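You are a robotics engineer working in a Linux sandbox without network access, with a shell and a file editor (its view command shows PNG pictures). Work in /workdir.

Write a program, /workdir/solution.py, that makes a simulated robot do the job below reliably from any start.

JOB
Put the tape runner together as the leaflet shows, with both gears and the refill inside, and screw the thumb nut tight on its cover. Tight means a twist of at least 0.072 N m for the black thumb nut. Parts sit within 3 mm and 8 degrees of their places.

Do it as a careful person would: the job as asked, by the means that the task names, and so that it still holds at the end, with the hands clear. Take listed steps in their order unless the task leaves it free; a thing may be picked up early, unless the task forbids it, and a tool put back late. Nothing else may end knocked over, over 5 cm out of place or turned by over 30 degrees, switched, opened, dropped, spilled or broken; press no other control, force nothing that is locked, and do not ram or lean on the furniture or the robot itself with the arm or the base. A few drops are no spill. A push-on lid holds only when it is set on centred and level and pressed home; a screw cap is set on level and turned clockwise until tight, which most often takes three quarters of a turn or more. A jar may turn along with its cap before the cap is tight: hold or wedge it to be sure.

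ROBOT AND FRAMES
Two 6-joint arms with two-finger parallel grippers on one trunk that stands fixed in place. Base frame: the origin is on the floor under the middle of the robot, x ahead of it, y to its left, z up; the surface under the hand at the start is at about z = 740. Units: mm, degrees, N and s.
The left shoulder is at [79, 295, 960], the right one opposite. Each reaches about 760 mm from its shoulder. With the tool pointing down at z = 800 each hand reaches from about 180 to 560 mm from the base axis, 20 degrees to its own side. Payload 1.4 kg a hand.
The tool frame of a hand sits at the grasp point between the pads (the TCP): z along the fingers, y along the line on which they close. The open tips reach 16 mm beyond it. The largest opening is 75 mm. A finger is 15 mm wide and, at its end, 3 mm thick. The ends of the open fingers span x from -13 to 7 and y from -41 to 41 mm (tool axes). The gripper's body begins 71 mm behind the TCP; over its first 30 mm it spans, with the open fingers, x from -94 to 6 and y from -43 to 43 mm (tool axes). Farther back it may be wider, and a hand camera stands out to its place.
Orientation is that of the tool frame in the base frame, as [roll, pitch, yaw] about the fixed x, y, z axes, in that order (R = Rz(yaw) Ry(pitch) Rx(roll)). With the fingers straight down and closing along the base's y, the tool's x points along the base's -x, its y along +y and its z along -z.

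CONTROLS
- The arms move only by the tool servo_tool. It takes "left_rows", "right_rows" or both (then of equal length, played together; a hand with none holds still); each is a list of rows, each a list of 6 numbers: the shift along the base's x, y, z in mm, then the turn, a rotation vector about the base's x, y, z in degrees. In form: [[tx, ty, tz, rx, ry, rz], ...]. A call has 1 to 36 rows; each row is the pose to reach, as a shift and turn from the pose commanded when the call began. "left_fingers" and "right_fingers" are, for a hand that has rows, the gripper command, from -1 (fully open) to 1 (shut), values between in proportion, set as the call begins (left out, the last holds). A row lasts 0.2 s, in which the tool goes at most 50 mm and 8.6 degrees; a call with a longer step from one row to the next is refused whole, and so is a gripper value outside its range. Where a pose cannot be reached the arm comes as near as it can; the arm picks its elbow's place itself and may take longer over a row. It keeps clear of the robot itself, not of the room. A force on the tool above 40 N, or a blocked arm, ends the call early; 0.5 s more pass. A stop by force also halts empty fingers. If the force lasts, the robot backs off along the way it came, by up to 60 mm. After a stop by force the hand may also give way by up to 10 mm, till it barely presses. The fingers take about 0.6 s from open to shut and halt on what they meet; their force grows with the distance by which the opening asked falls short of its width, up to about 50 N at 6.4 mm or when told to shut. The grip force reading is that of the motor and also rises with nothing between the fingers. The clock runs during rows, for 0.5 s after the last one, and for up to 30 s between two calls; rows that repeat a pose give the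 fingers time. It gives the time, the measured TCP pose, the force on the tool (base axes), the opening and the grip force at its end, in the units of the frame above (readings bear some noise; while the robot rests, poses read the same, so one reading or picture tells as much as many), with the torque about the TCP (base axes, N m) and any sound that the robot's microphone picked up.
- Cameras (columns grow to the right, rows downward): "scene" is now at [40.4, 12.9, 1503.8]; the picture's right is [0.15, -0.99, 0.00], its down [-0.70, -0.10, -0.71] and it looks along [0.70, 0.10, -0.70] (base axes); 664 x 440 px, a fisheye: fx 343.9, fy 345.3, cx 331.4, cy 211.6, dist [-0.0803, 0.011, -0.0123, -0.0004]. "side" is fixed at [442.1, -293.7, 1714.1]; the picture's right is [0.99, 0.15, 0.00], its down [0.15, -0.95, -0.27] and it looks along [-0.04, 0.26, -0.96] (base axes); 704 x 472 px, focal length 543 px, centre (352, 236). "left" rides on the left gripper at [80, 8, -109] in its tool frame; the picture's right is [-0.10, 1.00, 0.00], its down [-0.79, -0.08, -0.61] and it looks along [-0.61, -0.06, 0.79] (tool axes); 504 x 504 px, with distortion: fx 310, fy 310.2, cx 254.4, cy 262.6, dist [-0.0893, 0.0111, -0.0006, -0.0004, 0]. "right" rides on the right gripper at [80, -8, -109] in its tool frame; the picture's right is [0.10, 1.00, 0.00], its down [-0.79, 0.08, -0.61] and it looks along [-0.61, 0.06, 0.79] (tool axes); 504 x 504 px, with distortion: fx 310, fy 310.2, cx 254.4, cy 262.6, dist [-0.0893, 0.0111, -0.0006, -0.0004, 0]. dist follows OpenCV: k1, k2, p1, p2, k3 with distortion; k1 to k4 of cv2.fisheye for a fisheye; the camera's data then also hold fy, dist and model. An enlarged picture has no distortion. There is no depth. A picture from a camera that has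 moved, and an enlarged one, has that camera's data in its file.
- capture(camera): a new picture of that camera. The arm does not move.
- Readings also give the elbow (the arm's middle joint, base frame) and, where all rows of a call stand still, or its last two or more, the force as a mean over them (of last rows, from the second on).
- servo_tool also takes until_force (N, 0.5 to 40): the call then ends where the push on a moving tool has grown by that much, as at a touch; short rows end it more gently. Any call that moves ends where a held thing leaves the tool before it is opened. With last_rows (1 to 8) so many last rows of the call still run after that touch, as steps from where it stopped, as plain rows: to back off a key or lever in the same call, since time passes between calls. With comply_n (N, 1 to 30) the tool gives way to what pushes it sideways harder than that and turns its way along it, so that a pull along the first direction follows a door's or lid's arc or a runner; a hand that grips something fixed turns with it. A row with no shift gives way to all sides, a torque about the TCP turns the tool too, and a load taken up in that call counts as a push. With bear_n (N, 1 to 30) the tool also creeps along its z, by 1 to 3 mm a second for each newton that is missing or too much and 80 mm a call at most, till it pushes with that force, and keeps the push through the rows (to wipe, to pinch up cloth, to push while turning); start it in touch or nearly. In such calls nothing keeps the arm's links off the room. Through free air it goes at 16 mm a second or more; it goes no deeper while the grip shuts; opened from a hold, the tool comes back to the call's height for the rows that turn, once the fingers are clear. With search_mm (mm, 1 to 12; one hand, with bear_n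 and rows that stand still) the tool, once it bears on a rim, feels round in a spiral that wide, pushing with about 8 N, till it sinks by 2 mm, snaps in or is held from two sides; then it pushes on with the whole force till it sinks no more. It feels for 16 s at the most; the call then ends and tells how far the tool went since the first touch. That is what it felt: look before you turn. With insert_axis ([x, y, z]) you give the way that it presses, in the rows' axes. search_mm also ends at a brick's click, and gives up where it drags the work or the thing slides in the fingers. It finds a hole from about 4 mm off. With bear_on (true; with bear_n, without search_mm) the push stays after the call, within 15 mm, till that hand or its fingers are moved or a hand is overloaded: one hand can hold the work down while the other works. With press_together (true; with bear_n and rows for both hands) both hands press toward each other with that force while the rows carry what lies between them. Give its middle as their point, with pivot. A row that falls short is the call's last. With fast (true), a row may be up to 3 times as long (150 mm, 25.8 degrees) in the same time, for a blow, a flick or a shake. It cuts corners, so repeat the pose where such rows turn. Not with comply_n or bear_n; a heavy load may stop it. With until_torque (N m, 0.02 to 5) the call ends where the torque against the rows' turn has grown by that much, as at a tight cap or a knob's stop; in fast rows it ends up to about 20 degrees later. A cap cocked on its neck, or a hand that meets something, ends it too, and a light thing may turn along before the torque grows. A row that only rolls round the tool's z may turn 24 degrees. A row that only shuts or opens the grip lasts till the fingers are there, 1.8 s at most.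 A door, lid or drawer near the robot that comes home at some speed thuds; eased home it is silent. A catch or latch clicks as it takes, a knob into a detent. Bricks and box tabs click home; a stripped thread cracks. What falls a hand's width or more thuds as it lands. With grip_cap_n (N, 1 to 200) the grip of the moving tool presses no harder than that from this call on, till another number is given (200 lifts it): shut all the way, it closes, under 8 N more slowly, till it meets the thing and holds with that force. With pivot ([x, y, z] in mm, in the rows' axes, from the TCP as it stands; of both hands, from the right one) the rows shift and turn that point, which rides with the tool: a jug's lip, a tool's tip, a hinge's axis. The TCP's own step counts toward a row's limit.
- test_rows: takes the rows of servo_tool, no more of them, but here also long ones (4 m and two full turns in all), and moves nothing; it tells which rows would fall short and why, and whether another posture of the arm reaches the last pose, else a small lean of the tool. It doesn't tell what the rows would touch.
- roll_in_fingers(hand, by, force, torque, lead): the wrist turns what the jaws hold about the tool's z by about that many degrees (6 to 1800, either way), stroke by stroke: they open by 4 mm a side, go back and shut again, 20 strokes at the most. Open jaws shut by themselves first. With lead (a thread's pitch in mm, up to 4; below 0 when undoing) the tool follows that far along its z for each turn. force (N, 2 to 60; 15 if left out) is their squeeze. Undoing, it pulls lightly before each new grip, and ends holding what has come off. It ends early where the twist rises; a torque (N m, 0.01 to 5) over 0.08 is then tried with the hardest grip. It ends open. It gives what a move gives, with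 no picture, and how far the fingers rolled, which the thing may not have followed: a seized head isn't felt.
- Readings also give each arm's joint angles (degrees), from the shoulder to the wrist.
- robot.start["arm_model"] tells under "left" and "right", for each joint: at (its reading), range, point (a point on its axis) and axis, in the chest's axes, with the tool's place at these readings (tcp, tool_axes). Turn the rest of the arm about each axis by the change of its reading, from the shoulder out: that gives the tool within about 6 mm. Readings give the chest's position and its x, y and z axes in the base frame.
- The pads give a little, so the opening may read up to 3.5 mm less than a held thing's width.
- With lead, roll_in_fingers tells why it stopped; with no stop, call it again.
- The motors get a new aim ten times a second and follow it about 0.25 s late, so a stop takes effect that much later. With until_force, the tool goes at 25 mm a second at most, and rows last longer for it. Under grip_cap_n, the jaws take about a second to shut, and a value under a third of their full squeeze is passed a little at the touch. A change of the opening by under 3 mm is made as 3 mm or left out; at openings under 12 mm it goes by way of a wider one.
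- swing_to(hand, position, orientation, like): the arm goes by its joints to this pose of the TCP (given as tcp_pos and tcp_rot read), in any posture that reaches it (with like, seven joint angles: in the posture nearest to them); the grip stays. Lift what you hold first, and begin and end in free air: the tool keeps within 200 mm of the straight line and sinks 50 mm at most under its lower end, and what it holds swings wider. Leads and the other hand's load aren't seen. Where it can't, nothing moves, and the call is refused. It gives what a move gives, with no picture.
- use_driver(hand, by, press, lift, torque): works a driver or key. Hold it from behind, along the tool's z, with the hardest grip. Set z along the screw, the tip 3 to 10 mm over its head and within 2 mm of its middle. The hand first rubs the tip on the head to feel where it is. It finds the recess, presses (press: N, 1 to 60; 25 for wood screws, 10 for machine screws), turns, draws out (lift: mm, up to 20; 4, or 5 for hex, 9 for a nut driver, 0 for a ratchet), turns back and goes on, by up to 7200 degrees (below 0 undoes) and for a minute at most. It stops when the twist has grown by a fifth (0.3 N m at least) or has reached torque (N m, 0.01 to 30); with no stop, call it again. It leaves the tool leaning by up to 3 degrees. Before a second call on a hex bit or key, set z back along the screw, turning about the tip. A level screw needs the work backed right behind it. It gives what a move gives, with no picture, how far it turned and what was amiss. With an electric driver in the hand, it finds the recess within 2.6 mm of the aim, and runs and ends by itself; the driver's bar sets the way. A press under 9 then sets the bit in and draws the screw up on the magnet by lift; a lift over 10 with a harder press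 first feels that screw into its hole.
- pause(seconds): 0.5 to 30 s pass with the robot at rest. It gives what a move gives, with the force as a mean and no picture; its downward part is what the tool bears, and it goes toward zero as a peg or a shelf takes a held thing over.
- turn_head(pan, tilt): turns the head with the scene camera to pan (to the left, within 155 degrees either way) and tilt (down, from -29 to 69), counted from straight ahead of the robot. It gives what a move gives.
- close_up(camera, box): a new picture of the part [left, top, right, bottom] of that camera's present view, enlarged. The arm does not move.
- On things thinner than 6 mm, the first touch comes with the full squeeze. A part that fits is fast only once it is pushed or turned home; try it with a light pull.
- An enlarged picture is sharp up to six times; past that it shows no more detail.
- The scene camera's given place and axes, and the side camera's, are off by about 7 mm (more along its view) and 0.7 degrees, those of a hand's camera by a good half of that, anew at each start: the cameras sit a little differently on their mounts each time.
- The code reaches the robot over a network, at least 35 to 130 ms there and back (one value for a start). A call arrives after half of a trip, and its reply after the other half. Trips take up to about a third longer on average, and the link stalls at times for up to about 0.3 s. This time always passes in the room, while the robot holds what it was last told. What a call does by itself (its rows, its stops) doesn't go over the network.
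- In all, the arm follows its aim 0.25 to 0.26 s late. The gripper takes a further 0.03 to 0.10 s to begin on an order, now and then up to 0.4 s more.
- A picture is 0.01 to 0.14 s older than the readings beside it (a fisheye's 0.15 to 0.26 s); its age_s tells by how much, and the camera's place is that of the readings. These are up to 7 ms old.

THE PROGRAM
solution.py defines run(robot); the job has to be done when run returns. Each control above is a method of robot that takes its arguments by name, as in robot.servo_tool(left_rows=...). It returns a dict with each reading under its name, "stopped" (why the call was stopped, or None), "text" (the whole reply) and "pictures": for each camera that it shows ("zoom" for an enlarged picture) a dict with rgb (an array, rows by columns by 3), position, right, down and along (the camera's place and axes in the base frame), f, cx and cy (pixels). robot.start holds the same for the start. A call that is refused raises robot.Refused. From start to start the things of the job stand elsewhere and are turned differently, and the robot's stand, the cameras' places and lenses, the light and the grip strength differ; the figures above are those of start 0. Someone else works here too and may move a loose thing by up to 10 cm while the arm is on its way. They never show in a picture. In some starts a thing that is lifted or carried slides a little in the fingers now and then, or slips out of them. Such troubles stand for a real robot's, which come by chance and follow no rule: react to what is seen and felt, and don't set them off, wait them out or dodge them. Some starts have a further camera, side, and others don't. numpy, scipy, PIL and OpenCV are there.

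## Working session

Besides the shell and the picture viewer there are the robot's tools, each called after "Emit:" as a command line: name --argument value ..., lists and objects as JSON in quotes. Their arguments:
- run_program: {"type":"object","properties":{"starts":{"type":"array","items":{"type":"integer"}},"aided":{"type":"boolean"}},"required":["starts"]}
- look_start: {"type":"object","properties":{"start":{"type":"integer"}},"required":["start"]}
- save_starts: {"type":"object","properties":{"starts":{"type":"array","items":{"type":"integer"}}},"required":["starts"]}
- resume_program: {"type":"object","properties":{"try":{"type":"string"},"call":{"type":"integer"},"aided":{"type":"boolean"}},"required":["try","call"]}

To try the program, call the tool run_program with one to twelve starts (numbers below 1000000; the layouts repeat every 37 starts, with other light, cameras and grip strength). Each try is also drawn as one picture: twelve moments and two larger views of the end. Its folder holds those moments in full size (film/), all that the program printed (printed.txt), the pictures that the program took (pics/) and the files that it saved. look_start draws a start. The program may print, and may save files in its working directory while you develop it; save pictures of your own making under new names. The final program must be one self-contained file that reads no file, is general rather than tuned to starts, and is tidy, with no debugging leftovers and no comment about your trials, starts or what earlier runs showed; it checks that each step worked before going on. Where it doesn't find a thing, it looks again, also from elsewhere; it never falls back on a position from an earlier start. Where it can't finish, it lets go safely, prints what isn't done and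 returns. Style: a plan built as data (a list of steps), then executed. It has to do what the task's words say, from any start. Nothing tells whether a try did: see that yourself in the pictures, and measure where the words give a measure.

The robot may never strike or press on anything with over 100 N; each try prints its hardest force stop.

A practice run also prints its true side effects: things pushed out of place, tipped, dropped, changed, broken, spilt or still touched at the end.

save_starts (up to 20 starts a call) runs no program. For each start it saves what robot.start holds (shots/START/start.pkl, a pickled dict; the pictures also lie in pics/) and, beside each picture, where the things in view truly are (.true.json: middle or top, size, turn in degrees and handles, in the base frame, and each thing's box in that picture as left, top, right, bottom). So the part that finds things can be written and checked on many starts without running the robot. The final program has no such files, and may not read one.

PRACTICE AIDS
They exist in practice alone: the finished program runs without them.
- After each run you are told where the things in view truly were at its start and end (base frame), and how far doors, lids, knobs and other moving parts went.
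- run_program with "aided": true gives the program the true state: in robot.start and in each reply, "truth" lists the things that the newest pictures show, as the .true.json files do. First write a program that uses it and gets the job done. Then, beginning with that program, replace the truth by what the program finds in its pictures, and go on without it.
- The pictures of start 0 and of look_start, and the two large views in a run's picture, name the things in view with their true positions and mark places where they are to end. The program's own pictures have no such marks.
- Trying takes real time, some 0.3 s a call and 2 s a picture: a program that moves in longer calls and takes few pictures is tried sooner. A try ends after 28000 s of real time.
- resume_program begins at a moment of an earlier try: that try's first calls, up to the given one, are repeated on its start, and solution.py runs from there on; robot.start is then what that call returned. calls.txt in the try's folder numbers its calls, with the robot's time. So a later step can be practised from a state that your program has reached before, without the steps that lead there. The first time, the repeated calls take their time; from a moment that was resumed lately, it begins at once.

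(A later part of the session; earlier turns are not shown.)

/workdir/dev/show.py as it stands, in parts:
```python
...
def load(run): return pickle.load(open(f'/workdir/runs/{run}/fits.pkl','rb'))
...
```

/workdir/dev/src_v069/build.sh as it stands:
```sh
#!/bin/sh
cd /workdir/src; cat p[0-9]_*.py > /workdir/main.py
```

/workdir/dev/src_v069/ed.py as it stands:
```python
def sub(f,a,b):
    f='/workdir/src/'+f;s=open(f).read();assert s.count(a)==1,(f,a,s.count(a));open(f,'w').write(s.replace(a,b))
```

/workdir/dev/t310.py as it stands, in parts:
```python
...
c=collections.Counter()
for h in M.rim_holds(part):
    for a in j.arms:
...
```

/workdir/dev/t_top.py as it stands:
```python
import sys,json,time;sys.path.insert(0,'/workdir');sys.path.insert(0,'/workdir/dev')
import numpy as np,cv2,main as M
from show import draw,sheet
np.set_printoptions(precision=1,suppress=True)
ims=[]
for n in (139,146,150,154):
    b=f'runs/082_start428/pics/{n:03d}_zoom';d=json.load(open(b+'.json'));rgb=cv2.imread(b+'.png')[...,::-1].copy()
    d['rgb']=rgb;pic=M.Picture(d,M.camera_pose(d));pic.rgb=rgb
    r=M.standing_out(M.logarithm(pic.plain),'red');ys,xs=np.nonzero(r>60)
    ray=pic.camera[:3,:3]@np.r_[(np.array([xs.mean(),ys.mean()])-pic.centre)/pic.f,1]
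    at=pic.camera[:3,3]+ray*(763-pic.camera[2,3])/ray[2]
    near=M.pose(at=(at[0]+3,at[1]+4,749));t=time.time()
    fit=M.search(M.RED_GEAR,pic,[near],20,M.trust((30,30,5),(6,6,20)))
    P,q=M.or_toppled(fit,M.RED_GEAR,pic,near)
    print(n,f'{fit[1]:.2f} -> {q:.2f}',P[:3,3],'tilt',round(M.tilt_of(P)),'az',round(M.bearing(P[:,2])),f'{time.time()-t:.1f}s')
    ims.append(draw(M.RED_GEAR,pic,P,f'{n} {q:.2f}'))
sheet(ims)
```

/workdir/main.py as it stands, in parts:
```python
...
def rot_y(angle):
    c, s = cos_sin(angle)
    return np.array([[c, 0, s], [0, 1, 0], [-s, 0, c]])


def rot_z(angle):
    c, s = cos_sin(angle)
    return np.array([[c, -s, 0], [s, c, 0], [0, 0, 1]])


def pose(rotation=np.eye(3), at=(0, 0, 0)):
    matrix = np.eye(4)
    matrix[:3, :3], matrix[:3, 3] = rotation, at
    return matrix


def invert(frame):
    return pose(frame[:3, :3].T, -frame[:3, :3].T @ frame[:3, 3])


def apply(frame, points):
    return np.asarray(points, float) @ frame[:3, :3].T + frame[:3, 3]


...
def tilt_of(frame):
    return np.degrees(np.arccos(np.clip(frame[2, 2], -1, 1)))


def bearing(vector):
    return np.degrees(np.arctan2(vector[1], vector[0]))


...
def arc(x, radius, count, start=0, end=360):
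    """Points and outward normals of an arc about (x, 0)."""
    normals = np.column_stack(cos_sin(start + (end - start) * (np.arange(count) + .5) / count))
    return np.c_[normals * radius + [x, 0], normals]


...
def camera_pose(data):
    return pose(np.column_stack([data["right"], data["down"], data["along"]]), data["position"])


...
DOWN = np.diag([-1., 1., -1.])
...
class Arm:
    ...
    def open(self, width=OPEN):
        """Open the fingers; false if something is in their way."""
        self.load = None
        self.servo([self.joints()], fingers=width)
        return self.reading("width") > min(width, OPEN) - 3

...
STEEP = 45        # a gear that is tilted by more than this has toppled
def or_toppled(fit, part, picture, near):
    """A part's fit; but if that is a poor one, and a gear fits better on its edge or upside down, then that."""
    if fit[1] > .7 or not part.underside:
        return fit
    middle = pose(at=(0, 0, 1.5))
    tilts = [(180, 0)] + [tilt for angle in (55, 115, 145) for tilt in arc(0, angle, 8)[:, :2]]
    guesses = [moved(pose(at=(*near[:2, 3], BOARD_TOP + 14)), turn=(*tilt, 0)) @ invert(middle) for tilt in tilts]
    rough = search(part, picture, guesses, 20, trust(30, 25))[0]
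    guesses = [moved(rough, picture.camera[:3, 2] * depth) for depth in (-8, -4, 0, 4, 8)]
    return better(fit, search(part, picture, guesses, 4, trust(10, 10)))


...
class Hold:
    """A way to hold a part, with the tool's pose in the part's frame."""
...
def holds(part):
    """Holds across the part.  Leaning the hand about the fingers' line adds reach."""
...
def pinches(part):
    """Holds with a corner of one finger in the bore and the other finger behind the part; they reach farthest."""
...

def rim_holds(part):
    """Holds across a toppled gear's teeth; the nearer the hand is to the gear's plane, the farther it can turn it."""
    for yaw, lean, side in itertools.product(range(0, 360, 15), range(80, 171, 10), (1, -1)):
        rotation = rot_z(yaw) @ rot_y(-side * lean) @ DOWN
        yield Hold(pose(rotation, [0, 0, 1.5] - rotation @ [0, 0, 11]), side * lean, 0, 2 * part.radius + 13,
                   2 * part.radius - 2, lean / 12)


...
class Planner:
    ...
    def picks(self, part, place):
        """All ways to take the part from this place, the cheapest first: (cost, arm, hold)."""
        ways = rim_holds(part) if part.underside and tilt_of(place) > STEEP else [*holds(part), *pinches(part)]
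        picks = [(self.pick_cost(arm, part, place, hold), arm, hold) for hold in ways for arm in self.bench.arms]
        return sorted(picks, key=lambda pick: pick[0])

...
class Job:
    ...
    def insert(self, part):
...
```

```bash
cd /workdir/src; python3 - <<'E'
from ed import sub
sub('p7_planning.py','''def rim_holds(part):
    """Holds across a toppled gear's teeth; the nearer the hand is to the gear's plane, the farther it can turn it."""
    for yaw, lean, side in itertools.product(range(0, 360, 15), range(80, 171, 10), (1, -1)):
        rotation = rot_z(yaw) @ rot_y(-side * lean) @ DOWN
        yield Hold(pose(rotation, [0, 0, 1.5] - rotation @ [0, 0, 11]), side * lean, 0, 2 * part.radius + 13,
                   2 * part.radius - 2, lean / 12)
''','''def rim_holds(part, place):
    """Holds across a toppled gear's teeth; the nearer the hand is to the gear's plane, the farther it can turn it."""
    for yaw, lean, side, depth in itertools.product(range(0, 360, 15), range(80, 171, 10), (1, -1), (5, 2.5)):
        rotation = rot_z(bearing(place[2]) + yaw) @ rot_y(-side * lean) @ DOWN
        yield Hold(pose(rotation, [0, 0, 1.5] - rotation @ [0, 0, 16 - depth]), side * lean, 0, 2 * part.radius + 13,
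                   2 * part.radius - 2, lean / 12 + 5 - depth)
''')
sub('p7_planning.py','''        ways = rim_holds(part) if part.underside and tilt_of(place) > STEEP else [*holds(part), *pinches(part)]
''','''        ways = rim_holds(part, place) if part.underside and tilt_of(place) > STEEP else [*holds(part), *pinches(part)]
''')
sub('p6_bench.py','''for angle in (55, 115, 145) for tilt in arc(0, angle, 8)[:, :2]]''','''for angle in (55, 90, 120, 145) for tilt in arc(0, angle, 12)[:, :2]]''')
E
sh build.sh; cd ..; awk 'length>120' main.py; sed -i 's/M.rim_holds(part)/M.rim_holds(part,P)/g' dev/t310.py; time python3 dev/t310.py | head -5; time python3 dev/t_top.py
```

```text
[479.7  78.  759.3] [ 0.8 -0.2 -0.5] [521.9 111.5 748.9]
left 120 13.7; Counter({(np.False_, np.False_): 1420, (np.True_, np.False_): 492, (np.False_, np.True_): 7, (np.True_, np.True_): 1})
[('left', 120)]
Counter({(11, 'board'): 244, (13, 'board'): 236, (14, 'board'): 234, (14, 'thumb nut'): 11, (13, 'thumb nut'): 10, (11, 'thumb nut'): 2, (14, 'ok'): 1}) 749 12.64 14 747.0069319995608 770.1724679693839
(np.float64(755.0), 'left', 130, array([ 0.2, -0. , -1. ]), array([ 0.2,  1. , -0. ]), np.int64(2))
139 0.25 -> 0.95 [477.6 150.8 765.4] tilt 130 az -95 2.8s
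146 0.13 -> 0.87 [469.9 146.2 765.8] tilt 133 az -102 4.1s
150 0.16 -> 0.91 [473.3 142.  772.8] tilt 132 az -102 4.0s
154 0.18 -> 0.95 [477.9 152.5 772.3] tilt 133 az -102 3.8s
real	0m1.817s
user	0m1.961s
sys	0m0.039s

real	0m15.225s
user	0m14.198s
sys	0m1.219s
```

Emit:
run_program --starts '[310,312,313,314,315,316]' --aided true

```text
start 310: the program ran to its end; ended at 569 s after 403 calls; force stops 0; side effects: none; picture: runs/088_start310/film.png
truly, at the start (base frame, mm): large red gear middle [415.0, 186.0, 756.0], turned 29.0 degrees; small blue gear middle [354.0, -43.0, 747.0], turned 34.0 degrees; tape refill middle [553.0, 356.0, 749.0], turned 158.0 degrees; teal runner cover middle [583.0, -46.0, 758.0], turned 21.0 degrees; black thumb nut middle [473.0, 59.0, 754.0], turned 134.0 degrees; runner parts board middle [495.0, 80.0, 747.0], turned -90.0 degrees; grey runner shell middle [530.0, 76.0, 762.0], turned -90.0 degrees
truly, at the end (base frame, mm): large red gear middle [529.0, 105.0, 758.0], turned -73.0 degrees; small blue gear middle [529.0, 74.0, 758.0], turned 114.0 degrees; tape refill middle [553.0, 356.0, 749.0], turned 158.0 degrees; teal runner cover middle [583.0, -46.0, 758.0], turned 21.0 degrees; black thumb nut middle [473.0, 59.0, 754.0], turned 134.0 degrees; red foam heart middle [637.0, -489.0, 754.0], turned -90.0 degrees; foam sticker f middle [640.0, -423.0, 754.0], turned -90.0 degrees; foam sticker o middle [640.0, -555.0, 754.0], turned -90.0 degrees

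start 312: the program ran to its end; ended at 756 s after 578 calls; force stops 0; side effects: none; picture: runs/088_start312/film.png
truly, at the start (base frame, mm): large red gear middle [306.0, 28.0, 756.0], turned -20.0 degrees; small blue gear middle [223.0, -104.0, 756.0], turned 63.0 degrees; tape refill middle [394.0, 209.0, 754.0], turned 153.0 degrees; teal runner cover middle [457.0, -55.0, 758.0], turned 98.0 degrees; black thumb nut middle [263.0, 130.0, 754.0], turned -49.0 degrees; grey runner shell middle [380.0, 76.0, 762.0], turned -90.0 degrees; runner parts board middle [345.0, 80.0, 747.0], turned -90.0 degrees; tape runner leaflet middle [651.0, 34.0, 873.0], turned -92.0 degrees; foam sticker f middle [490.0, -423.0, 754.0], turned -90.0 degrees
truly, at the end (base frame, mm): large red gear middle [378.0, 100.0, 760.0], turned 29.0 degrees; small blue gear middle [373.0, 69.0, 763.0], turned 71.0 degrees; tape refill middle [393.0, 209.0, 754.0], turned 153.0 degrees; teal runner cover middle [457.0, -55.0, 758.0], turned 98.0 degrees; black thumb nut middle [263.0, 129.0, 754.0], turned -50.0 degrees; red foam heart middle [487.0, -489.0, 754.0], turned -90.0 degrees; foam sticker f middle [490.0, -423.0, 754.0], turned -90.0 degrees; foam sticker o middle [490.0, -555.0, 754.0], turned -90.0 degrees; foam sticker c middle [568.0, -489.0, 754.0], turned -90.0 degrees; foam sticker p middle [568.0, -423.0, 754.0], turned -90.0 degrees; foam sticker n middle [568.0, -555.0, 754.0], turned -90.0 degrees; runner parts board middle [345.0, 80.0, 747.0], turned -90.0 degrees; foam sticker r middle [646.0, -423.0, 754.0], turned -90.0 degrees; foam sticker u middle [646.0, -489.0, 754.0], turned -90.0 degrees; grey runner shell middle [374.0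, 72.0, 766.0], turned -99.0 degrees; blue foam flower middle [646.0, -555.0, 755.0], turned -90.0 degrees
Trying to put the blue gear on the short post: the fingers did not get round the blue gear.
Trying to put the blue gear on the short post: the fingers did not get round the blue gear.
Trying to put the blue gear on the short post: the shell has been moved.
Trying to put the blue gear on the short post: the blue gear slipped out of the fingers.
Trying to put the blue gear on the short post: the blue gear slipped out of the fingers.
Trying to put the blue gear on the short post: the blue gear is not in its place.

start 313: the program ran to its end; ended at 533 s after 365 calls; force stops 0; side effects: none; picture: runs/088_start313/film.png
truly, at the start (base frame, mm): large red gear middle [386.0, 13.0, 756.0], turned 162.0 degrees; small blue gear middle [494.0, 178.0, 756.0], turned 144.0 degrees; tape refill middle [496.0, 297.0, 751.0], turned 156.0 degrees; teal runner cover middle [524.0, -222.0, 758.0], turned 151.0 degrees; black thumb nut middle [477.0, -83.0, 754.0], turned 143.0 degrees; foam sticker f middle [590.0, -473.0, 754.0], turned -90.0 degrees; red foam heart middle [587.0, -539.0, 754.0], turned -90.0 degrees; foam sticker o middle [590.0, -605.0, 754.0], turned -90.0 degrees; foam sticker p middle [668.0, -473.0, 754.0], turned -90.0 degrees
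truly, at the end (base frame, mm): large red gear middle [480.0, 54.0, 758.0], turned 95.0 degrees; small blue gear middle [481.0, 24.0, 758.0], turned -72.0 degrees; tape refill middle [496.0, 297.0, 751.0], turned 156.0 degrees; teal runner cover middle [524.0, -222.0, 758.0], turned 151.0 degrees; black thumb nut middle [477.0, -83.0, 754.0], turned 143.0 degrees; foam sticker f middle [590.0, -473.0, 754.0], turned -90.0 degrees; red foam heart middle [587.0, -539.0, 754.0], turned -90.0 degrees; foam sticker o middle [590.0, -605.0, 754.0], turned -90.0 degrees
Trying to put the red gear on the tall stud: the red gear is not where it was seen.

start 314: the program ran to its end; ended at 479 s after 334 calls; force stops 0; side effects: none; picture: runs/088_start314/film.png
truly, at the start (base frame, mm): large red gear middle [409.0, 130.0, 756.0], turned -167.0 degrees; small blue gear middle [428.0, -72.0, 756.0], turned -54.0 degrees; tape refill middle [654.0, 296.0, 745.0], turned 92.0 degrees; teal runner cover middle [637.0, -42.0, 755.0], turned 96.0 degrees; black thumb nut middle [443.0, 43.0, 754.0], turned 152.0 degrees; runner parts board middle [495.0, 80.0, 747.0], turned -90.0 degrees; grey runner shell middle [530.0, 76.0, 762.0], turned -90.0 degrees; foam sticker f middle [640.0, -423.0, 754.0], turned -90.0 degrees; red foam heart middle [637.0, -489.0, 754.0], turned -90.0 degrees; foam sticker o middle [640.0, -555.0, 754.0], turned -90.0 degrees
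truly, at the end (base frame, mm): large red gear middle [530.0, 105.0, 758.0], turned -111.0 degrees; small blue gear middle [529.0, 74.0, 758.0], turned -124.0 degrees; tape refill middle [654.0, 296.0, 745.0], turned 92.0 degrees; teal runner cover middle [637.0, -42.0, 755.0], turned 96.0 degrees; black thumb nut middle [444.0, 43.0, 754.0], turned 152.0 degrees; red foam heart middle [637.0, -489.0, 754.0], turned -90.0 degrees; foam sticker f middle [640.0, -423.0, 754.0], turned -90.0 degrees; foam sticker o middle [640.0, -555.0, 754.0], turned -90.0 degrees
Trying to put the blue gear on the short post: the fingers missed the blue gear.

start 315: the program ran to its end; ended at 491 s after 319 calls; force stops 0; side effects: none; picture: runs/088_start315/film.png
truly, at the start (base frame, mm): large red gear middle [447.0, 2.0, 756.0], turned 179.0 degrees; small blue gear middle [427.0, -277.0, 752.0], turned 27.0 degrees; tape refill middle [575.0, 196.0, 754.0], turned 53.0 degrees; teal runner cover middle [624.0, -95.0, 756.0], turned -88.0 degrees; black thumb nut middle [425.0, 64.0, 754.0], turned 129.0 degrees; runner parts board middle [495.0, -20.0, 747.0], turned -90.0 degrees; grey runner shell middle [530.0, -24.0, 762.0], turned -90.0 degrees
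truly, at the end (base frame, mm): large red gear middle [532.0, 4.0, 758.0], turned 63.0 degrees; small blue gear middle [522.0, -15.0, 760.0], turned -104.0 degrees; tape refill middle [575.0, 196.0, 754.0], turned 53.0 degrees; teal runner cover middle [624.0, -95.0, 756.0], turned -88.0 degrees; black thumb nut middle [425.0, 64.0, 754.0], turned 129.0 degrees; foam sticker f middle [640.0, -523.0, 754.0], turned -90.0 degrees; red foam heart middle [637.0, -589.0, 754.0], turned -90.0 degrees
Trying to put the blue gear on the short post: no hand gets at the blue gear where it lies.
Trying to put the blue gear on the short post: the fingers did not get round the blue gear.
Trying to put the blue gear on the short post: no hand gets at the blue gear where it lies.
Trying to put the blue gear on the short post: no hand gets at the blue gear where it lies.
Trying to put the blue gear on the short post: no hand gets at the blue gear where it lies.
Trying to put the blue gear on the short post: no hand gets at the blue gear where it lies.

start 316: the program ran to its end; ended at 406 s after 297 calls; force stops 0; side effects: none; picture: runs/088_start316/film.png
truly, at the start (base frame, mm): large red gear middle [353.0, 4.0, 756.0], turned -58.0 degrees; small blue gear middle [273.0, 1.0, 756.0], turned -30.0 degrees; tape refill middle [499.0, 220.0, 754.0], turned -16.0 degrees; teal runner cover middle [530.0, -212.0, 757.0], turned 69.0 degrees; black thumb nut middle [310.0, -80.0, 754.0], turned -18.0 degrees; runner parts board middle [395.0, -20.0, 747.0], turned -90.0 degrees; grey runner shell middle [430.0, -24.0, 762.0], turned -90.0 degrees
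truly, at the end (base frame, mm): large red gear middle [429.0, 5.0, 758.0], turned 59.0 degrees; small blue gear middle [429.0, -26.0, 758.0], turned -141.0 degrees; tape refill middle [499.0, 220.0, 754.0], turned -16.0 degrees; teal runner cover middle [530.0, -212.0, 757.0], turned 69.0 degrees; black thumb nut middle [310.0, -80.0, 754.0], turned -18.0 degrees; foam sticker f middle [540.0, -523.0, 754.0], turned -90.0 degrees; red foam heart middle [537.0, -589.0, 754.0], turned -90.0 degrees; foam sticker o middle [540.0, -655.0, 754.0], turned -90.0 degrees; foam sticker p middle [618.0, -523.0, 754.0], turned -90.0 degrees; foam sticker c middle [618.0, -589.0, 754.0], turned -90.0 degrees; foam sticker n middle [618.0, -655.0, 754.0], turned -90.0 degrees
```

```bash
cd /workdir; ls runs | tail -8; cat dev/top.sh; sh dev/top.sh 088 2>&1 | cut -c1-220 | head -90
```

```text
087_start407
087_start428
088_start310
088_start312
088_start313
088_start314
088_start315
088_start316
for f in runs/$1_start*/dbg.txt; do echo $f; python3 - $f <<'P'
import sys,re
on=False;o=[]
for l in open(sys.argv[1]):
    n=l.split(']')[0][1:]
    if 'TOPPLED' in l: on=True;o.append('\n  TOPPLED '+l.split()[2])
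    if 'STATE' in l and on: on=False;o.append('DONE')
    if not on: continue
    m=re.search(r'(inspect|approach) .* q=(\S+) .* tilt (\S+) \|.*tilt (\d+)',l)
    if m: o.append(f'{m[1][0]}{n}:q{m[2]},{float(m[3]):.0f}/{m[4]}')
    m=re.search(r'or_toppled .* q=(\S+) .* tilt (\S+) \|.*tilt (\d+)',l)
    if m: 
        if o[-1].startswith('t'+n): o.pop()
        o.append(f't{n}:q{m[1]},{float(m[2]):.0f}/{m[3]}')
    m=re.search(r'LAY lean (\d+) tip (\d+)',l)
    if m: o.append(f'LAY{m[1]}/{m[2]}')
    m=re.search(r'LAID F \[.*?(\S+)\]',l)
    if m: o.append(f'F{m[1]}')
    if ' shut ' in l: o.append('w'+l.split()[-1])
    if 'TROUBLE' in l or 'STOP' in l: o.append('!'+l.split(' ',2)[2].strip()[:45])
print(' '.join(o))
P
done
runs/088_start310/dbg.txt

  TOPPLED red t115:q0.86,32/32 i123:q0.88,32/32 a128:q0.86,32/32 w12.9 LAY20/0 F1.9 i153:q0.79,0/0 a158:q0.80,0/0 w12.9 DONE 
  TOPPLED blue i285:q0.40,1/180 t285:q1.00,180/180 a290:q0.95,180/180 w21.6 LAY35/95 F2.7 i308:q0.21,98/120 t308:q0.98,120/120 a313:q0.99,121/120 w21.3 LAY47/30 F-0.9 i337:q0.88,0/0 a343:q0.78,0/0 w10.4 DONE
runs/088_start312/dbg.txt

  TOPPLED red t113:q0.93,130/131 i120:q0.90,131/131 a127:q0.60,131/131 w34.7 LAY39/40 F2.6 i148:q0.92,0/0 a156:q0.88,0/0 w12.5 DONE 
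  TOPPLED blue t231:q0.99,118/120 i237:q0.99,120/120 a242:q0.99,121/120 !the fingers did not get round the blue gear i261:q0.98,121/120 a266:q0.99,121/120 !the fingers did not get round the blue gear i285:q0.99,121/120 a
runs/088_start313/dbg.txt

  TOPPLED red i125:q0.41,32/139 t125:q0.98,140/139 a130:q0.98,140/139 w35.6 LAY50/80 F1.1 i154:q0.08,2/139 t154:q0.25,86/139 !the red gear is not where it was seen t162:q0.99,138/139 i169:q1.00,140/139 a176:q0.72,140/139
  TOPPLED blue i290:q0.30,26/120 t290:q0.97,120/120 a295:q0.96,121/120 w21.6 LAY48/62 F-1.6 i318:q0.95,0/0 a326:q0.88,0/0 w10.9 DONE
runs/088_start314/dbg.txt

  TOPPLED red t115:q0.98,137/139 i123:q0.99,139/139 a131:q0.85,139/139 w35.4 LAY45/55 F9.3 i151:q0.89,0/0 a156:q0.90,0/0 w13.0 DONE 
  TOPPLED blue t224:q0.95,101/103 i230:q0.85,103/103 a235:q0.46,103/103 w3.8 !the fingers missed the blue gear i250:q0.40,19/93 t250:q0.69,93/93 a255:q0.68,93/93 w21.3 LAY46/55 F0.3 i273:q0.92,0/0 a279:q0.89,0/0 w10.9 DO
runs/088_start315/dbg.txt

  TOPPLED red t134:q1.00,139/139 t135:q0.96,38/36 i142:q0.43,140/139 t142:q0.48,143/139 i145:q1.00,139/139 a150:q0.67,139/139 w35.4 LAY46/55 F11.5 i176:q0.91,0/0 a181:q0.95,1/0 w13.0 DONE 
  TOPPLED blue t258:q0.86,135/135 i265:q0.63,132/135 t265:q0.73,134/135 !no hand gets at the blue gear where it lies i270:q0.60,133/135 t270:q0.80,134/135 a278:q0.50,135/135 !the fingers did not get round the blue gear i
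runs/088_start316/dbg.txt

  TOPPLED red i125:q0.90,8/8 a130:q0.92,7/8 w12.5 DONE 
  TOPPLED blue t216:q0.93,114/118 i223:q0.85,118/118 a229:q0.94,118/118 w21.1 LAY45/39 F2.2 i254:q0.90,0/0 a261:q0.94,0/0 w10.9 DONE
```

```bash
cd /workdir; awk -F']' '{n=substr($1,2)+0; if (n>=225) print}' runs/088_start312/dbg.txt | cut -c1-200 | grep -v "^\[.*settle" | head -120
```

```text
[231]   identify blue gear q=0.37 [249.5  90.  749. ] yaw 7.9 tilt 2.4 | true mid-est [18.3  0.8  1. ] yaw 51.0 tilt 120
[231]   or_toppled blue gear q=0.99 [245.9  88.7 759.6] yaw -98.3 tilt 118.1 | true mid-est [16.1  1.   0.7] yaw 51.0 tilt 120
[231]   or_toppled blue gear q=0.99 [244.4  88.1 764.5] yaw -98.7 tilt 117.6 | true mid-est [17.5  1.6 -4.3] yaw 51.0 tilt 120
[232]   identify refill q=0.99 [411.5 192.5 749. ] yaw 152.8 tilt 0.3 | true mid-est [14.4  0.2  0.1] yaw 153.0 tilt 0
[233]   identify cover q=1.00 [445.4 -86.3 749. ] yaw 96.3 tilt 1.3 | true mid-est [15.7  3.5  0.7] yaw 98.0 tilt 0
[234]   identify thumb nut q=0.72 [247.  128.2 749. ] yaw 3.5 tilt 0.4 | true mid-est [16.   0.7  0.5] yaw -50.0 tilt 0
[234] SURVEY ((0, 58),) []
[234]   plans 12 [('left', 37, 80, 0, 0, False), ('left', 52, 80, 0, 0, False)]
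[237]   inspect blue gear q=0.99 [245.3  88.9 760.7] yaw -100.9 tilt 120.3 | true mid-est [16.8  1.  -0.2] yaw 51.0 tilt 120
[237] approach ['blue gear'] t=299
[237]   plans 12 [('left', 52, 80, 0, 0, False), ('left', 52, 90, 0, 0, False)]
[240]   open 38.28 39.8
[242]   approach blue gear q=0.99 [242.9  90.2 761.3] yaw -101.0 tilt 121.0 | true mid-est [19.2 -0.3 -0.7] yaw 51.0 tilt 120
[242] pick ['blue gear', 'left'] t=304
[253] TROUBLE the fingers did not get round the blue gear
[253] recover [] t=331
[258] insert ['blue gear'] t=352
[258] fetch ['blue gear'] t=352
[258] locate ['blue gear'] t=352
[258]   plans 12 [('left', 52, 80, 0, 0, False), ('left', -128, 110, 0, 0, False)]
[261]   inspect blue gear q=0.98 [245.2  88.3 760.3] yaw -101.0 tilt 120.6 | true mid-est [15.9  1.6  0.3] yaw 51.0 tilt 120
[261] approach ['blue gear'] t=360
[261]   plans 12 [('left', 52, 80, 0, 0, False), ('left', -128, 110, 0, 0, False)]
[266]   approach blue gear q=0.99 [242.4  90.1 761. ] yaw -101.2 tilt 121.1 | true mid-est [18.7 -0.2 -0.4] yaw 51.0 tilt 120
[266] pick ['blue gear', 'left'] t=366
[277] TROUBLE the fingers did not get round the blue gear
[277] recover [] t=394
[282] insert ['blue gear'] t=409
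[282] fetch ['blue gear'] t=409
[282] locate ['blue gear'] t=409
[282]   plans 12 [('left', -128, 110, 0, 0, False), ('right', -128, 110, 0, 0, False)]
[285]   inspect blue gear q=0.99 [245.   88.5 760.1] yaw -101.1 tilt 120.7 | true mid-est [16.   1.4  0.5] yaw 51.0 tilt 120
[285] approach ['blue gear'] t=412
[285]   plans 12 [('left', -128, 110, 0, 0, False), ('right', -128, 110, 0, 0, False)]
[290]   approach blue gear q=0.96 [243.4  89.  760.4] yaw -101.2 tilt 120.9 | true mid-est [17.7  0.9  0.2] yaw 51.0 tilt 120
[290] pick ['blue gear', 'left'] t=418
[296] HOLD l11/11
[297]   shut 21.4
[299]   sight_load blue gear q=1.00 [242.4  90.5 799.8] yaw -101.4 tilt 121.3 | true mid-est [17.8  1.4 -0.1] yaw 47.0 tilt 120
[299]   in hand [ 1.4 -0.1  9.4] up [-53.8   0.2] x -45.4
[299] lay_down ['left'] t=427
[303]   LAY lean 48 tip 62 lowest [  7.  -13.7  16. ] [227.7 -13.6 755. ] q [ 43.7  34.3 115.8  21.9  41.5 -84.4] gap [-1.1  2.  -7. ] F [0.4 0.1 0.5]
[306]   LAID F [-0.1  1.   0.9] [0. 0. 0.] 
[306] let_go ['left'] t=443
[309] locate ['blue gear'] t=446
[309]   plans 12 [('left', -128, -80, 0, 0, False), ('left', -143, -80, 0, 0, False)]
[312]   inspect blue gear q=0.90 [241.3 -15.8 749.7] yaw 161.8 tilt 0.5 | true mid-est [17.6  2.8 -0.7] yaw 38.0 tilt 0
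[312] approach ['blue gear'] t=449
[312]   plans 113 [('left', 105, 0, 0, 0, True), ('left', 120, 0, 0, 0, True)]
[317]   approach blue gear q=0.91 [241.3 -15.2 749.3] yaw 161.8 tilt 0.5 | true mid-est [17.6  2.2 -0.3] yaw 38.0 tilt 0
[317] pick ['blue gear', 'left'] t=453
[321] HOLD l-93/0
[322]   shut 11.1
[325]   sight_load blue gear q=0.76 [240.  -14.  790.6] yaw 161.7 tilt 0.4 | true mid-est [17.9  2.1 -0.6] yaw 38.0 tilt 0
[325]   in hand [ 0.1 -0.1 21.4] up [ 0.2 -0.1] x -55.3
[325] line_up ['left'] t=461
[327]   sight_shell shell q=0.27 [362.6 103.6 749. ] yaw -91.1 tilt 0.0 | true mid-est [16.  -7.7  3.5] yaw -92.0 tilt 5
[327]   sight_shell shell q=0.24 [361.8  98.5 749.1] yaw -93.5 tilt 0.0 | true mid-est [17.9 -2.7  3.4] yaw -92.0 tilt 5
[331]   has_shell_moved shell q=0.65 [364.2  94.  749. ] yaw -90.9 tilt 0.0 | true mid-est [14.2  1.8  3.5] yaw -92.0 tilt 5
[332]   has_shell_moved shell q=0.68 [364.3  93.9 749. ] yaw -90.9 tilt 0.0 | true mid-est [14.1  2.   3.5] yaw -92.0 tilt 5
[332] TROUBLE the shell has been moved
[332] recover [] t=478
[332] insert ['blue gear'] t=478
[332] fetch ['blue gear'] t=478
[332] lay_down ['left'] t=478
[334]   LAY lean 0 tip 0 lowest [-4.5  8.6 16. ] [378.3 287.7 754.4] q [  1.6  37.  105.4  37.5  89.1  13.5] gap [-3.4 -0.9 -4. ] F [-0.4  0.2  1.1]
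[335]   LAID F [1.5 1.3 3.8] [ 0.   0.1 -0. ] 
[335] let_go ['left'] t=484
[338] locate ['blue gear'] t=486
[338]   plans 81 [('left', 15, 0, 0, 0, True), ('left', 30, 0, 0, 0, True)]
[341]   inspect blue gear q=0.89 [376.6 277.9 748.6] yaw -90.4 tilt 0.5 | true mid-est [14.4 -0.9  0.4] yaw 145.0 tilt 0
[341] approach ['blue gear'] t=489
[341]   plans 82 [('left', 15, 0, 0, 0, True), ('left', 30, 0, 0, 0, True)]
[346]   approach blue gear q=0.90 [376.9 278.4 748.9] yaw -90.4 tilt 0.4 | true mid-est [14.1 -1.3  0.1] yaw 145.0 tilt 0
[346] pick ['blue gear', 'left'] t=492
[351] HOLD l-75/0
[352]   shut 11.1
[354]   sight_load blue gear q=0.63 [373.  278.7 785.6] yaw -90.4 tilt 0.5 | true mid-est [15.  -1.7 -0.6] yaw 145.0 tilt 0
[354]   sight_load blue gear q=0.63 [373.  278.8 785.7] yaw -90.4 tilt 0.5 | true mid-est [15.  -1.7 -0.7] yaw 145.0 tilt 0
[354]   in hand [ 0.2 -0.1 20.9] up [-0.2 -0.2] x -15.1
[354] line_up ['left'] t=501
[356]   sight_shell shell q=0.42 [362.4  93.8 749.1] yaw -91.4 tilt 0.0 | true mid-est [16.2  2.1  3.4] yaw -92.0 tilt 5
[356]   sight_shell shell q=0.52 [361.6  89.3 749.2] yaw -91.8 tilt 0.1 | true mid-est [17.3  6.6  3.3] yaw -92.0 tilt 5
[357]   STOP stopped in row 18 (left hand): the held thing left the tool; the commanded pose is now the measured one
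[357]   SOUND heard thud
[358] TROUBLE the blue gear slipped out of the fingers
[358]    follow gap [ 6.1  4.1  3.4  0.5 -0.4  0.1] [-1.2 -0.5  0.6]
[358] recover [] t=509
[360] insert ['blue gear'] t=510
[364]   sight_shell shell q=0.51 [362.8  94.7 749. ] yaw -90.8 tilt 0.0 | true mid-est [15.6  1.2  3.5] yaw -92.0 tilt 5
[364]   sight_shell shell q=0.52 [362.8  90.8 749.1] yaw -91.9 tilt 0.1 | true mid-est [16.1  5.1  3.4] yaw -92.0 tilt 5
[365]   is_seated blue gear q=0.08 [361.5  63.3 751.2] yaw -90.8 tilt 0.0 | true mid-est [-117.5  399.7  -11.2] yaw -144.0 tilt 0
[365]   is_seated blue gear q=0.08 [362.6  65.1 751.1] yaw -90.8 tilt 0.5 | true mid-est [-118.6  398.   -11.1] yaw -144.0 tilt 0
[365]   SEATED blue gear False
[365] fetch ['blue gear'] t=514
[365] locate ['blue gear'] t=514
[372]   identify blue gear q=0.92 [226.9 462.8 749. ] yaw 20.2 tilt 2.1 | true mid-est [17.3  0.4 -9. ] yaw -144.0 tilt 0
[373]   identify refill q=0.99 [411.2 192.2 749. ] yaw 152.8 tilt 0.3 | true mid-est [13.7  0.4  0.1] yaw 153.0 tilt 0
[374]   identify cover q=1.00 [445.1 -86.6 749. ] yaw 96.3 tilt 1.3 | true mid-est [15.1  2.8  0.7] yaw 98.0 tilt 0
[375]   identify thumb nut q=0.76 [246.7 128.  749. ] yaw 1.5 tilt 0.3 | true mid-est [16.3  1.   0.5] yaw -50.0 tilt 0
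[375] SURVEY ((0, 58),) []
[375]   plans 18 [('left', 15, -14, 0, 0, True), ('left', 30, -14, 0, 0, True)]
[378]   inspect blue gear q=0.89 [227.7 468.4 742.6] yaw 19.5 tilt 1.2 | true mid-est [16.2 -5.3 -2.6] yaw -144.0 tilt 0
[378] approach ['blue gear'] t=527
[378]   plans 21 [('left', 0, -14, 0, 0, True), ('left', 15, -14, 0, 0, True)]
[383]   approach blue gear q=0.89 [226.  466.3 743.5] yaw 19.5 tilt 1.1 | true mid-est [17.9 -3.2 -3.5] yaw -144.0 tilt 0
[383] pick ['blue gear', 'left'] t=531
[386] HOLD l19/14
[387]   shut 10.5
[389]   sight_load blue gear q=0.60 [224.2 464.4 787.7] yaw 19.5 tilt 0.7 | true mid-est [17.7 -3.4 -3.7] yaw -141.0 tilt 1
[389]   sight_load blue gear q=0.58 [224.4 464.4 788.4] yaw 20.4 tilt 8.4 | true mid-est [16.6 -3.7 -4.3] yaw -141.0 tilt 1
[389]   in hand [-1.5 -0.1 23.5] up [13.7  0.1] x -0.2
[389] line_up ['left'] t=537
[390]   STOP stopped in row 14 (left hand): the held thing left the tool; the commanded pose is now the measured one
[391] TROUBLE the blue gear slipped out of the fingers
[391]    follow gap [  31.1 -223.3   -1.9   -0.     0.   -60.2] [-0.4 -0.1 -0.4]
[391] recover [] t=541
[393] insert ['blue gear'] t=542
[397]   sight_shell shell q=0.68 [362.5  93.8 749.1] yaw -90.8 tilt 0.0 | true mid-est [15.9  2.1  3.4] yaw -92.0 tilt 5
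[397]   sight_shell shell q=0.68 [362.5  93.8 749.1] yaw -90.8 tilt 0.0 | true mid-est [15.9  2.1  3.4] yaw -92.0 tilt 5
```

View /workdir/runs/088_start312/film.png

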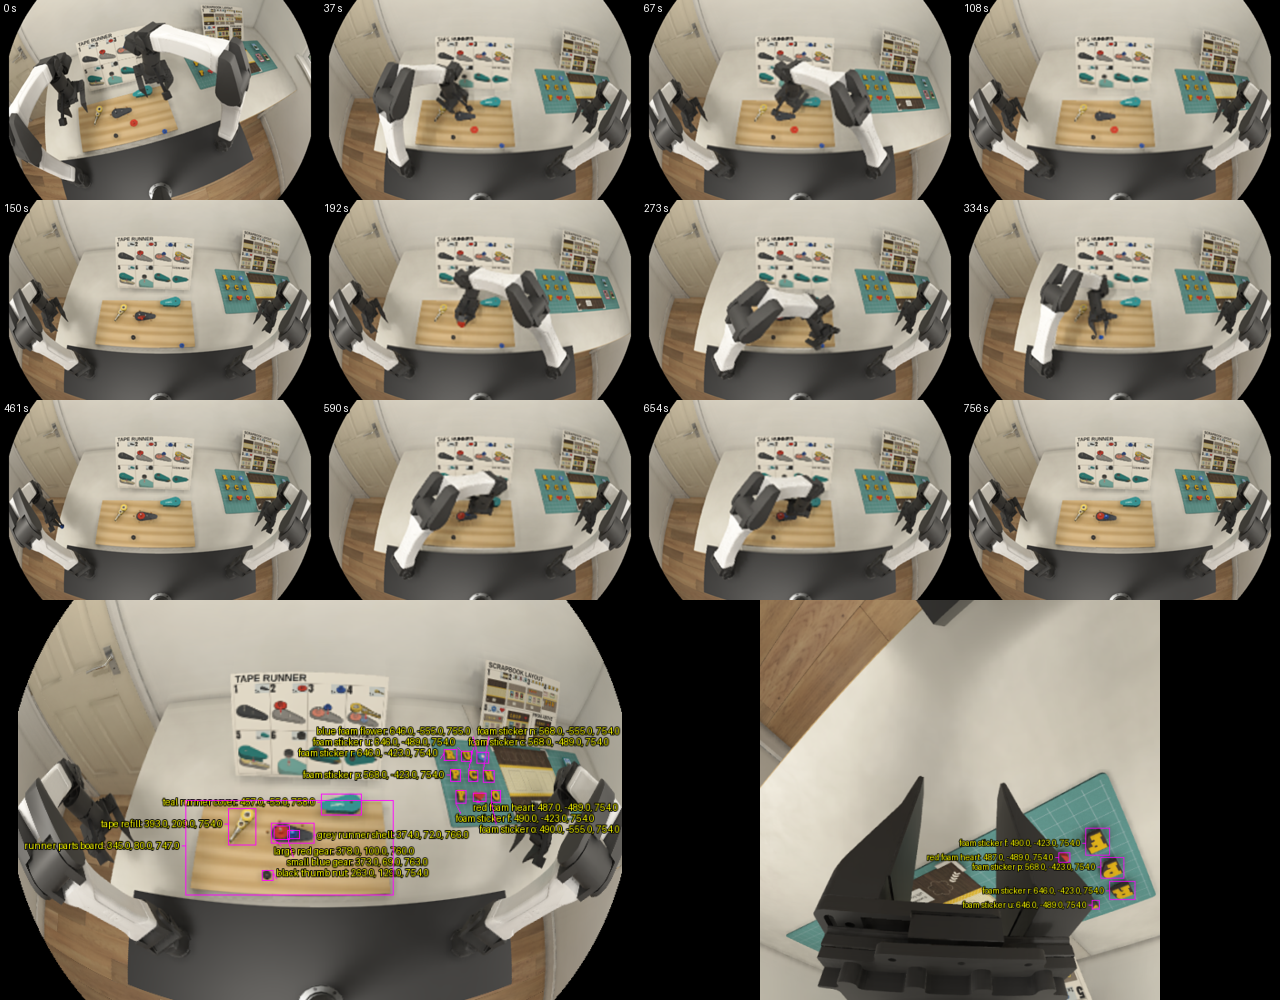

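```bash
cd /workdir; grep -n "shell" runs/088_start312/dbg.txt | cut -c1-170 | sed -n '1,40p' | awk -F']' '{print}' | tail -28; sed -n '240,256p' runs/088_start312/calls.txt | cut -c1-200; grep -n "def topple" -A26 dev/dbg.py
```

```text
29:[64]   calibrate shell q=0.78 [365.  102.6 748.7] yaw -90.3 tilt 0.3 | true mid-est [15.2  1.4 -0.1] yaw -90.0 tilt 0
31:[69]   calibrate shell q=0.82 [365.7 102.1 749.5] yaw -90.4 tilt 0.3 | true mid-est [14.6  1.9 -0.9] yaw -90.0 tilt 0
33:[74]   calibrate shell q=0.89 [365.9 101.9 749.2] yaw -90.4 tilt 0.3 | true mid-est [14.2  2.  -0.7] yaw -90.0 tilt 0
35:[80]   calibrate shell q=0.89 [364.8 101.7 748.9] yaw -90.4 tilt 0.1 | true mid-est [15.4  2.3 -0.3] yaw -90.0 tilt 0
37:[82] STATE find the shell and calibrate the arms
94:[169]   sight_shell shell q=0.88 [364.6 105.1 748.6] yaw -90.8 tilt 0.3 | true mid-est [15.8 -0.1  0. ] yaw -90.0 tilt 0
97:[173]   sight_shell shell q=0.87 [364.2 104.2 748.9] yaw -90.7 tilt 0.1 | true mid-est [16.2  0.7 -0.3] yaw -90.0 tilt 0
118:[196]   sight_shell shell q=0.89 [364.  104.  748.9] yaw -91.0 tilt 0.1 | true mid-est [16.5  0.9 -0.3] yaw -91.0 tilt 0
205:[327]   sight_shell shell q=0.27 [362.6 103.6 749. ] yaw -91.1 tilt 0.0 | true mid-est [16.  -7.7  3.5] yaw -92.0 tilt 5
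206:[327]   sight_shell shell q=0.24 [361.8  98.5 749.1] yaw -93.5 tilt 0.0 | true mid-est [17.9 -2.7  3.4] yaw -92.0 tilt 5
207:[331]   has_shell_moved shell q=0.65 [364.2  94.  749. ] yaw -90.9 tilt 0.0 | true mid-est [14.2  1.8  3.5] yaw -92.0 tilt 5
208:[332]   has_shell_moved shell q=0.68 [364.3  93.9 749. ] yaw -90.9 tilt 0.0 | true mid-est [14.1  2.   3.5] yaw -92.0 tilt 5
209:[332] TROUBLE the shell has been moved
233:[356]   sight_shell shell q=0.42 [362.4  93.8 749.1] yaw -91.4 tilt 0.0 | true mid-est [16.2  2.1  3.4] yaw -92.0 tilt 5
234:[356]   sight_shell shell q=0.52 [361.6  89.3 749.2] yaw -91.8 tilt 0.1 | true mid-est [17.3  6.6  3.3] yaw -92.0 tilt 5
241:[364]   sight_shell shell q=0.51 [362.8  94.7 749. ] yaw -90.8 tilt 0.0 | true mid-est [15.6  1.2  3.5] yaw -92.0 tilt 5
242:[364]   sight_shell shell q=0.52 [362.8  90.8 749.1] yaw -91.9 tilt 0.1 | true mid-est [16.1  5.1  3.4] yaw -92.0 tilt 5
272:[397]   sight_shell shell q=0.68 [362.5  93.8 749.1] yaw -90.8 tilt 0.0 | true mid-est [15.9  2.1  3.4] yaw -92.0 tilt 5
273:[397]   sight_shell shell q=0.68 [362.5  93.8 749.1] yaw -90.8 tilt 0.0 | true mid-est [15.9  2.1  3.4] yaw -92.0 tilt 5
298:[425]   sight_shell shell q=0.57 [362.3  94.9 749.1] yaw -90.7 tilt 0.0 | true mid-est [16.   1.   3.4] yaw -92.0 tilt 5
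299:[425]   sight_shell shell q=0.57 [362.3  94.9 749.1] yaw -90.7 tilt 0.0 | true mid-est [16.   1.   3.4] yaw -92.0 tilt 5
303:[429]   sight_shell shell q=0.47 [361.8  96.1 749. ] yaw -90.7 tilt 0.0 | true mid-est [16.6 -0.2  3.5] yaw -92.0 tilt 5
304:[429]   sight_shell shell q=0.37 [362.1  95.9 749. ] yaw -93.6 tilt 0.0 | true mid-est [17.7 -0.   3.5] yaw -92.0 tilt 5
355:[479]   sight_shell shell q=0.64 [362.   97.6 749.1] yaw -93.4 tilt 0.0 | true mid-est [15.7  1.2  3.4] yaw -95.0 tilt 4
356:[479]   sight_shell shell q=0.64 [362.1  97.6 749.1] yaw -93.7 tilt 0.0 | true mid-est [15.7  1.2  3.4] yaw -95.0 tilt 4
360:[483]   sight_shell shell q=0.48 [361.1  98.5 749. ] yaw -93.5 tilt 0.0 | true mid-est [16.6  0.4  3.5] yaw -95.0 tilt 4
361:[483]   sight_shell shell q=0.44 [361.5  98.2 749. ] yaw -96.3 tilt 0.0 | true mid-est [17.5  0.5  3.5] yaw -95.0 tilt 4
410:[531]   sight_shell shell q=0.61 [362.8 100.2 749.1] yaw -95.1 tilt 0.0 | true mid-est [15.7  0.5  3.4] yaw -97.0 tilt 4
240 332.5 s servo_tool
241 334.1 s servo_tool
242 334.2 s close_up
243 336.0 s servo_tool
244 336.8 s servo_tool
245 337.6 s servo_tool
246 338.3 s servo_tool
247 340.5 s servo_tool
248 341.2 s servo_tool
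249 342.0 s servo_tool
250 342.8 s servo_tool
251 343.6 s servo_tool
252 344.3 s servo_tool
253 345.1 s servo_tool
254 346.0 s servo_tool
255 348.2 s servo_tool
256 350.0 s servo_tool
192:def topple(job,part,az,over=None):
193-    """Dev only: take a gear by its hub and let it go on its edge, so that it falls hub down."""
194-    import itertools
195-    b,pl=job.bench,job.planner;job.locate(part);P=b.places[part];sp=pl.spots(part,pl.seating_holds(part));opts=[]
196-    if over is not None: sp=[(0,b.shell@M.pose(at=over))]
197-    for c,arm,h in [(pl.pick_cost(a,part,P,h),a,h) for a in job.arms for h in M.holds(part) if h.lean in(-40,48,40)]:
198-        if np.isfinite(c): opts.append((c,arm,h))
199-    best=(np.inf,)
200-    for c,arm,h in sorted(opts,key=lambda o:o[0])[:30]:
201-        F=P@h.tool
202-        for side in (1,-1):
203-            foot=M.moved(P,turn=F[:3,1]*side*88)
204-            low=min(M.apply(M.invert(foot),M.apply(P,part.points()))[:,2].min()-2,M.apply(M.invert(foot),M.apply(F,M.hand_points(30)))[:,2].min()-5)
205-            if low<-40: continue
206-            foot=foot@M.pose(at=(0,0,low))
207-            for (sc,spot),yaw in itertools.product(sp[:12],range(0,360,30)):
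208-                G=spot@M.pose(M.rot_z(yaw))@M.invert(foot)@F;z=(G@M.invert(h.tool))[:3,2]
209-                cost=c+arm.strain(G)+arm.strain(M.raised(G,40))+abs((M.bearing(z)-az+180)%360-180)/10
210-                if cost<best[0]: best=(cost,arm,h,G)
211-    _,arm,h,G=best
212-    keep=pl.plans;pl.plans=lambda p:[(arm,h,False)]
213-    try: job.approach(part)
214-    finally: pl.plans=keep
215-    job.pick(part,arm,h);arm.travel(M.raised(G,40));arm.slide(G);arm.settle(G,3,1,3);arm.open(60);arm.slide(M.raised(G,30));arm.rise(50)
216-    b.places[part]=None;log('TOPPLED',part.name)
```

```bash
cd /workdir; awk -F']' '{n=substr($1,2)+0; if (n>=196 && n<=231) print}' runs/088_start312/dbg.txt | cut -c1-190 | head -50; ls runs/088_start312/pics | tr '\n' ' ' | sed 's/[0-9]*_[a-z]*.json//g' | cut -c1-1500
```

```text
[196]   sight_shell shell q=0.89 [364.  104.  748.9] yaw -91.0 tilt 0.1 | true mid-est [16.5  0.9 -0.3] yaw -91.0 tilt 0
[197]   is_seated red gear q=0.87 [364.2 104.3 750.9] yaw -91.0 tilt 0.0 | true mid-est [15.8  0.7  0.1] yaw 32.0 tilt 0
[197]   is_seated red gear q=0.87 [364.2 104.3 750.9] yaw -30.9 tilt 0.0 | true mid-est [15.8  0.7  0.1] yaw 32.0 tilt 0
[197]   SEATED red gear True
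[197] STATE put the red gear on the tall stud
[197] locate ['blue gear'] t=229
[197]   plans 29 [('left', -60, 0, 0, 0, True), ('right', 15, -14, 0, 0, True)]
[200]   inspect blue gear q=0.90 [ 205.5 -106.5  750.5] yaw 8.9 tilt 0.7 | true mid-est [17.5  2.5 -1.5] yaw 63.0 tilt 0
[200] approach ['blue gear'] t=233
[205]   approach blue gear q=0.95 [ 205.  -107.6  749.8] yaw 8.9 tilt 0.7 | true mid-est [17.9  3.5 -0.8] yaw 63.0 tilt 0
[205] pick ['blue gear', 'left'] t=238
[208]   settle [ 0.2 -0.7  1.2  0.1 -0.1  0. ]
[211]   settle [-0.6 -0.7  0.5 -0.2 -0.2 -0.1]
[211] HOLD l-141/48
[212]   shut 10.4
[214]   sight_load blue gear q=0.91 [ 203.3 -106.8  785.9] yaw 9.1 tilt 0.7 | true mid-est [18.6  3.7 -1.9] yaw 63.0 tilt 0
[214]   in hand [ 9.5 -0.  22.6] up [-42.   -0.5] x 28.6
[221]   settle [ 0.1  0.1 -3.3  0.  -0.4 -0.3]
[224] TOPPLED blue gear
[224] insert ['blue gear'] t=276
[224] fetch ['blue gear'] t=276
[224] locate ['blue gear'] t=276
[231]   identify blue gear q=0.37 [249.5  90.  749. ] yaw 7.9 tilt 2.4 | true mid-est [18.3  0.8  1. ] yaw 51.0 tilt 120
[231]   or_toppled blue gear q=0.99 [245.9  88.7 759.6] yaw -98.3 tilt 118.1 | true mid-est [16.1  1.   0.7] yaw 51.0 tilt 120
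[231]   or_toppled blue gear q=0.99 [244.4  88.1 764.5] yaw -98.7 tilt 117.6 | true mid-est [17.5  1.6 -4.3] yaw 51.0 tilt 120
 000_left.png  000_right.png  000_scene.png  000_side.png  005_scene.png  006_zoom.png  007_zoom.png  008_zoom.png  009_zoom.png  010_zoom.png  011_zoom.png  012_zoom.png  013_zoom.png  018_zoom.png  021_zoom.png  025_zoom.png  026_zoom.png  027_zoom.png  031_zoom.png  032_zoom.png  033_zoom.png  036_zoom.png  037_zoom.png  038_zoom.png  042_zoom.png  043_zoom.png  044_zoom.png  049_zoom.png  050_zoom.png  051_zoom.png  060_zoom.png  065_zoom.png  068_zoom.png  069_zoom.png  070_zoom.png  074_zoom.png  075_zoom.png  076_zoom.png  079_zoom.png  080_zoom.png  081_zoom.png  085_zoom.png  086_zoom.png  087_zoom.png  092_zoom.png  093_zoom.png  094_zoom.png  101_zoom.png  110_zoom.png  116_zoom.png  130_scene.png  131_zoom.png  132_zoom.png  133_zoom.png  134_zoom.png  135_zoom.png  136_zoom.png  137_zoom.png  141_zoom.png  149_zoom.png  160_zoom.png  173_zoom.png  182_zoom.png  194_zoom.png  196_zoom.png  200_zoom.png  201_zoom.png  225_zoom.png  226_zoom.png  229_zoom.png  235_zoom.png  245_zoom.png  260_scene.png  261_zoom.png  262_zoom.png  263_zoom.png  264_zoom.png  265_zoom.png  266_zoom.png  269_zoom.png  275_zoom.png  295_zoom.png  300_zoom.png  320_zoom.png  326_zoom.png  335_zoom.png  349_zoom.png  354_zoom.png  363_zoom.png  365_zoom.png  368_scene.png  369_zoom.png  370_zoom.png  379_zoom.png  384_zoom.png  393_zoom.png  395_zoom.png  404_zoom.png  405_zoom.png  409_scene.png  410_zoom.png  411_zoom.png  412_zoom.png  413_zoom.png  414_zoom.png  415_zoom.png  418_zoom
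```

```bash
cd /workdir; python3 - <<'E'
import sys,json;sys.path.insert(0,'.')
import numpy as np,cv2,main as M
ims=[]
for n in (131,261,369):
  for k in (n,n+1):
    b=f'runs/088_start312/pics/{k:03d}_zoom';d=json.load(open(b+'.json'));im=cv2.imread(b+'.png')
    C=M.camera_pose(d);p=M.apply(M.invert(C),np.array([[372,76,760.]]))[0];u=p[:2]/p[2]*d['f']+[d['cx'],d['cy']]
    if 0<u[0]<im.shape[1] and 0<u[1]<im.shape[0]:
        s=d['f']/p[2]*80;A=np.array([[200/s,0,200-200/s*u[0]],[0,200/s,150-200/s*u[1]]])
        o=cv2.warpAffine(im,A,(400,300),flags=cv2.INTER_CUBIC);cv2.putText(o,str(k),(5,20),0,.7,(0,0,255),2);ims.append(o);break
cv2.imwrite('v/a.png',np.hstack(ims))
E
```

```text
(no output)
```

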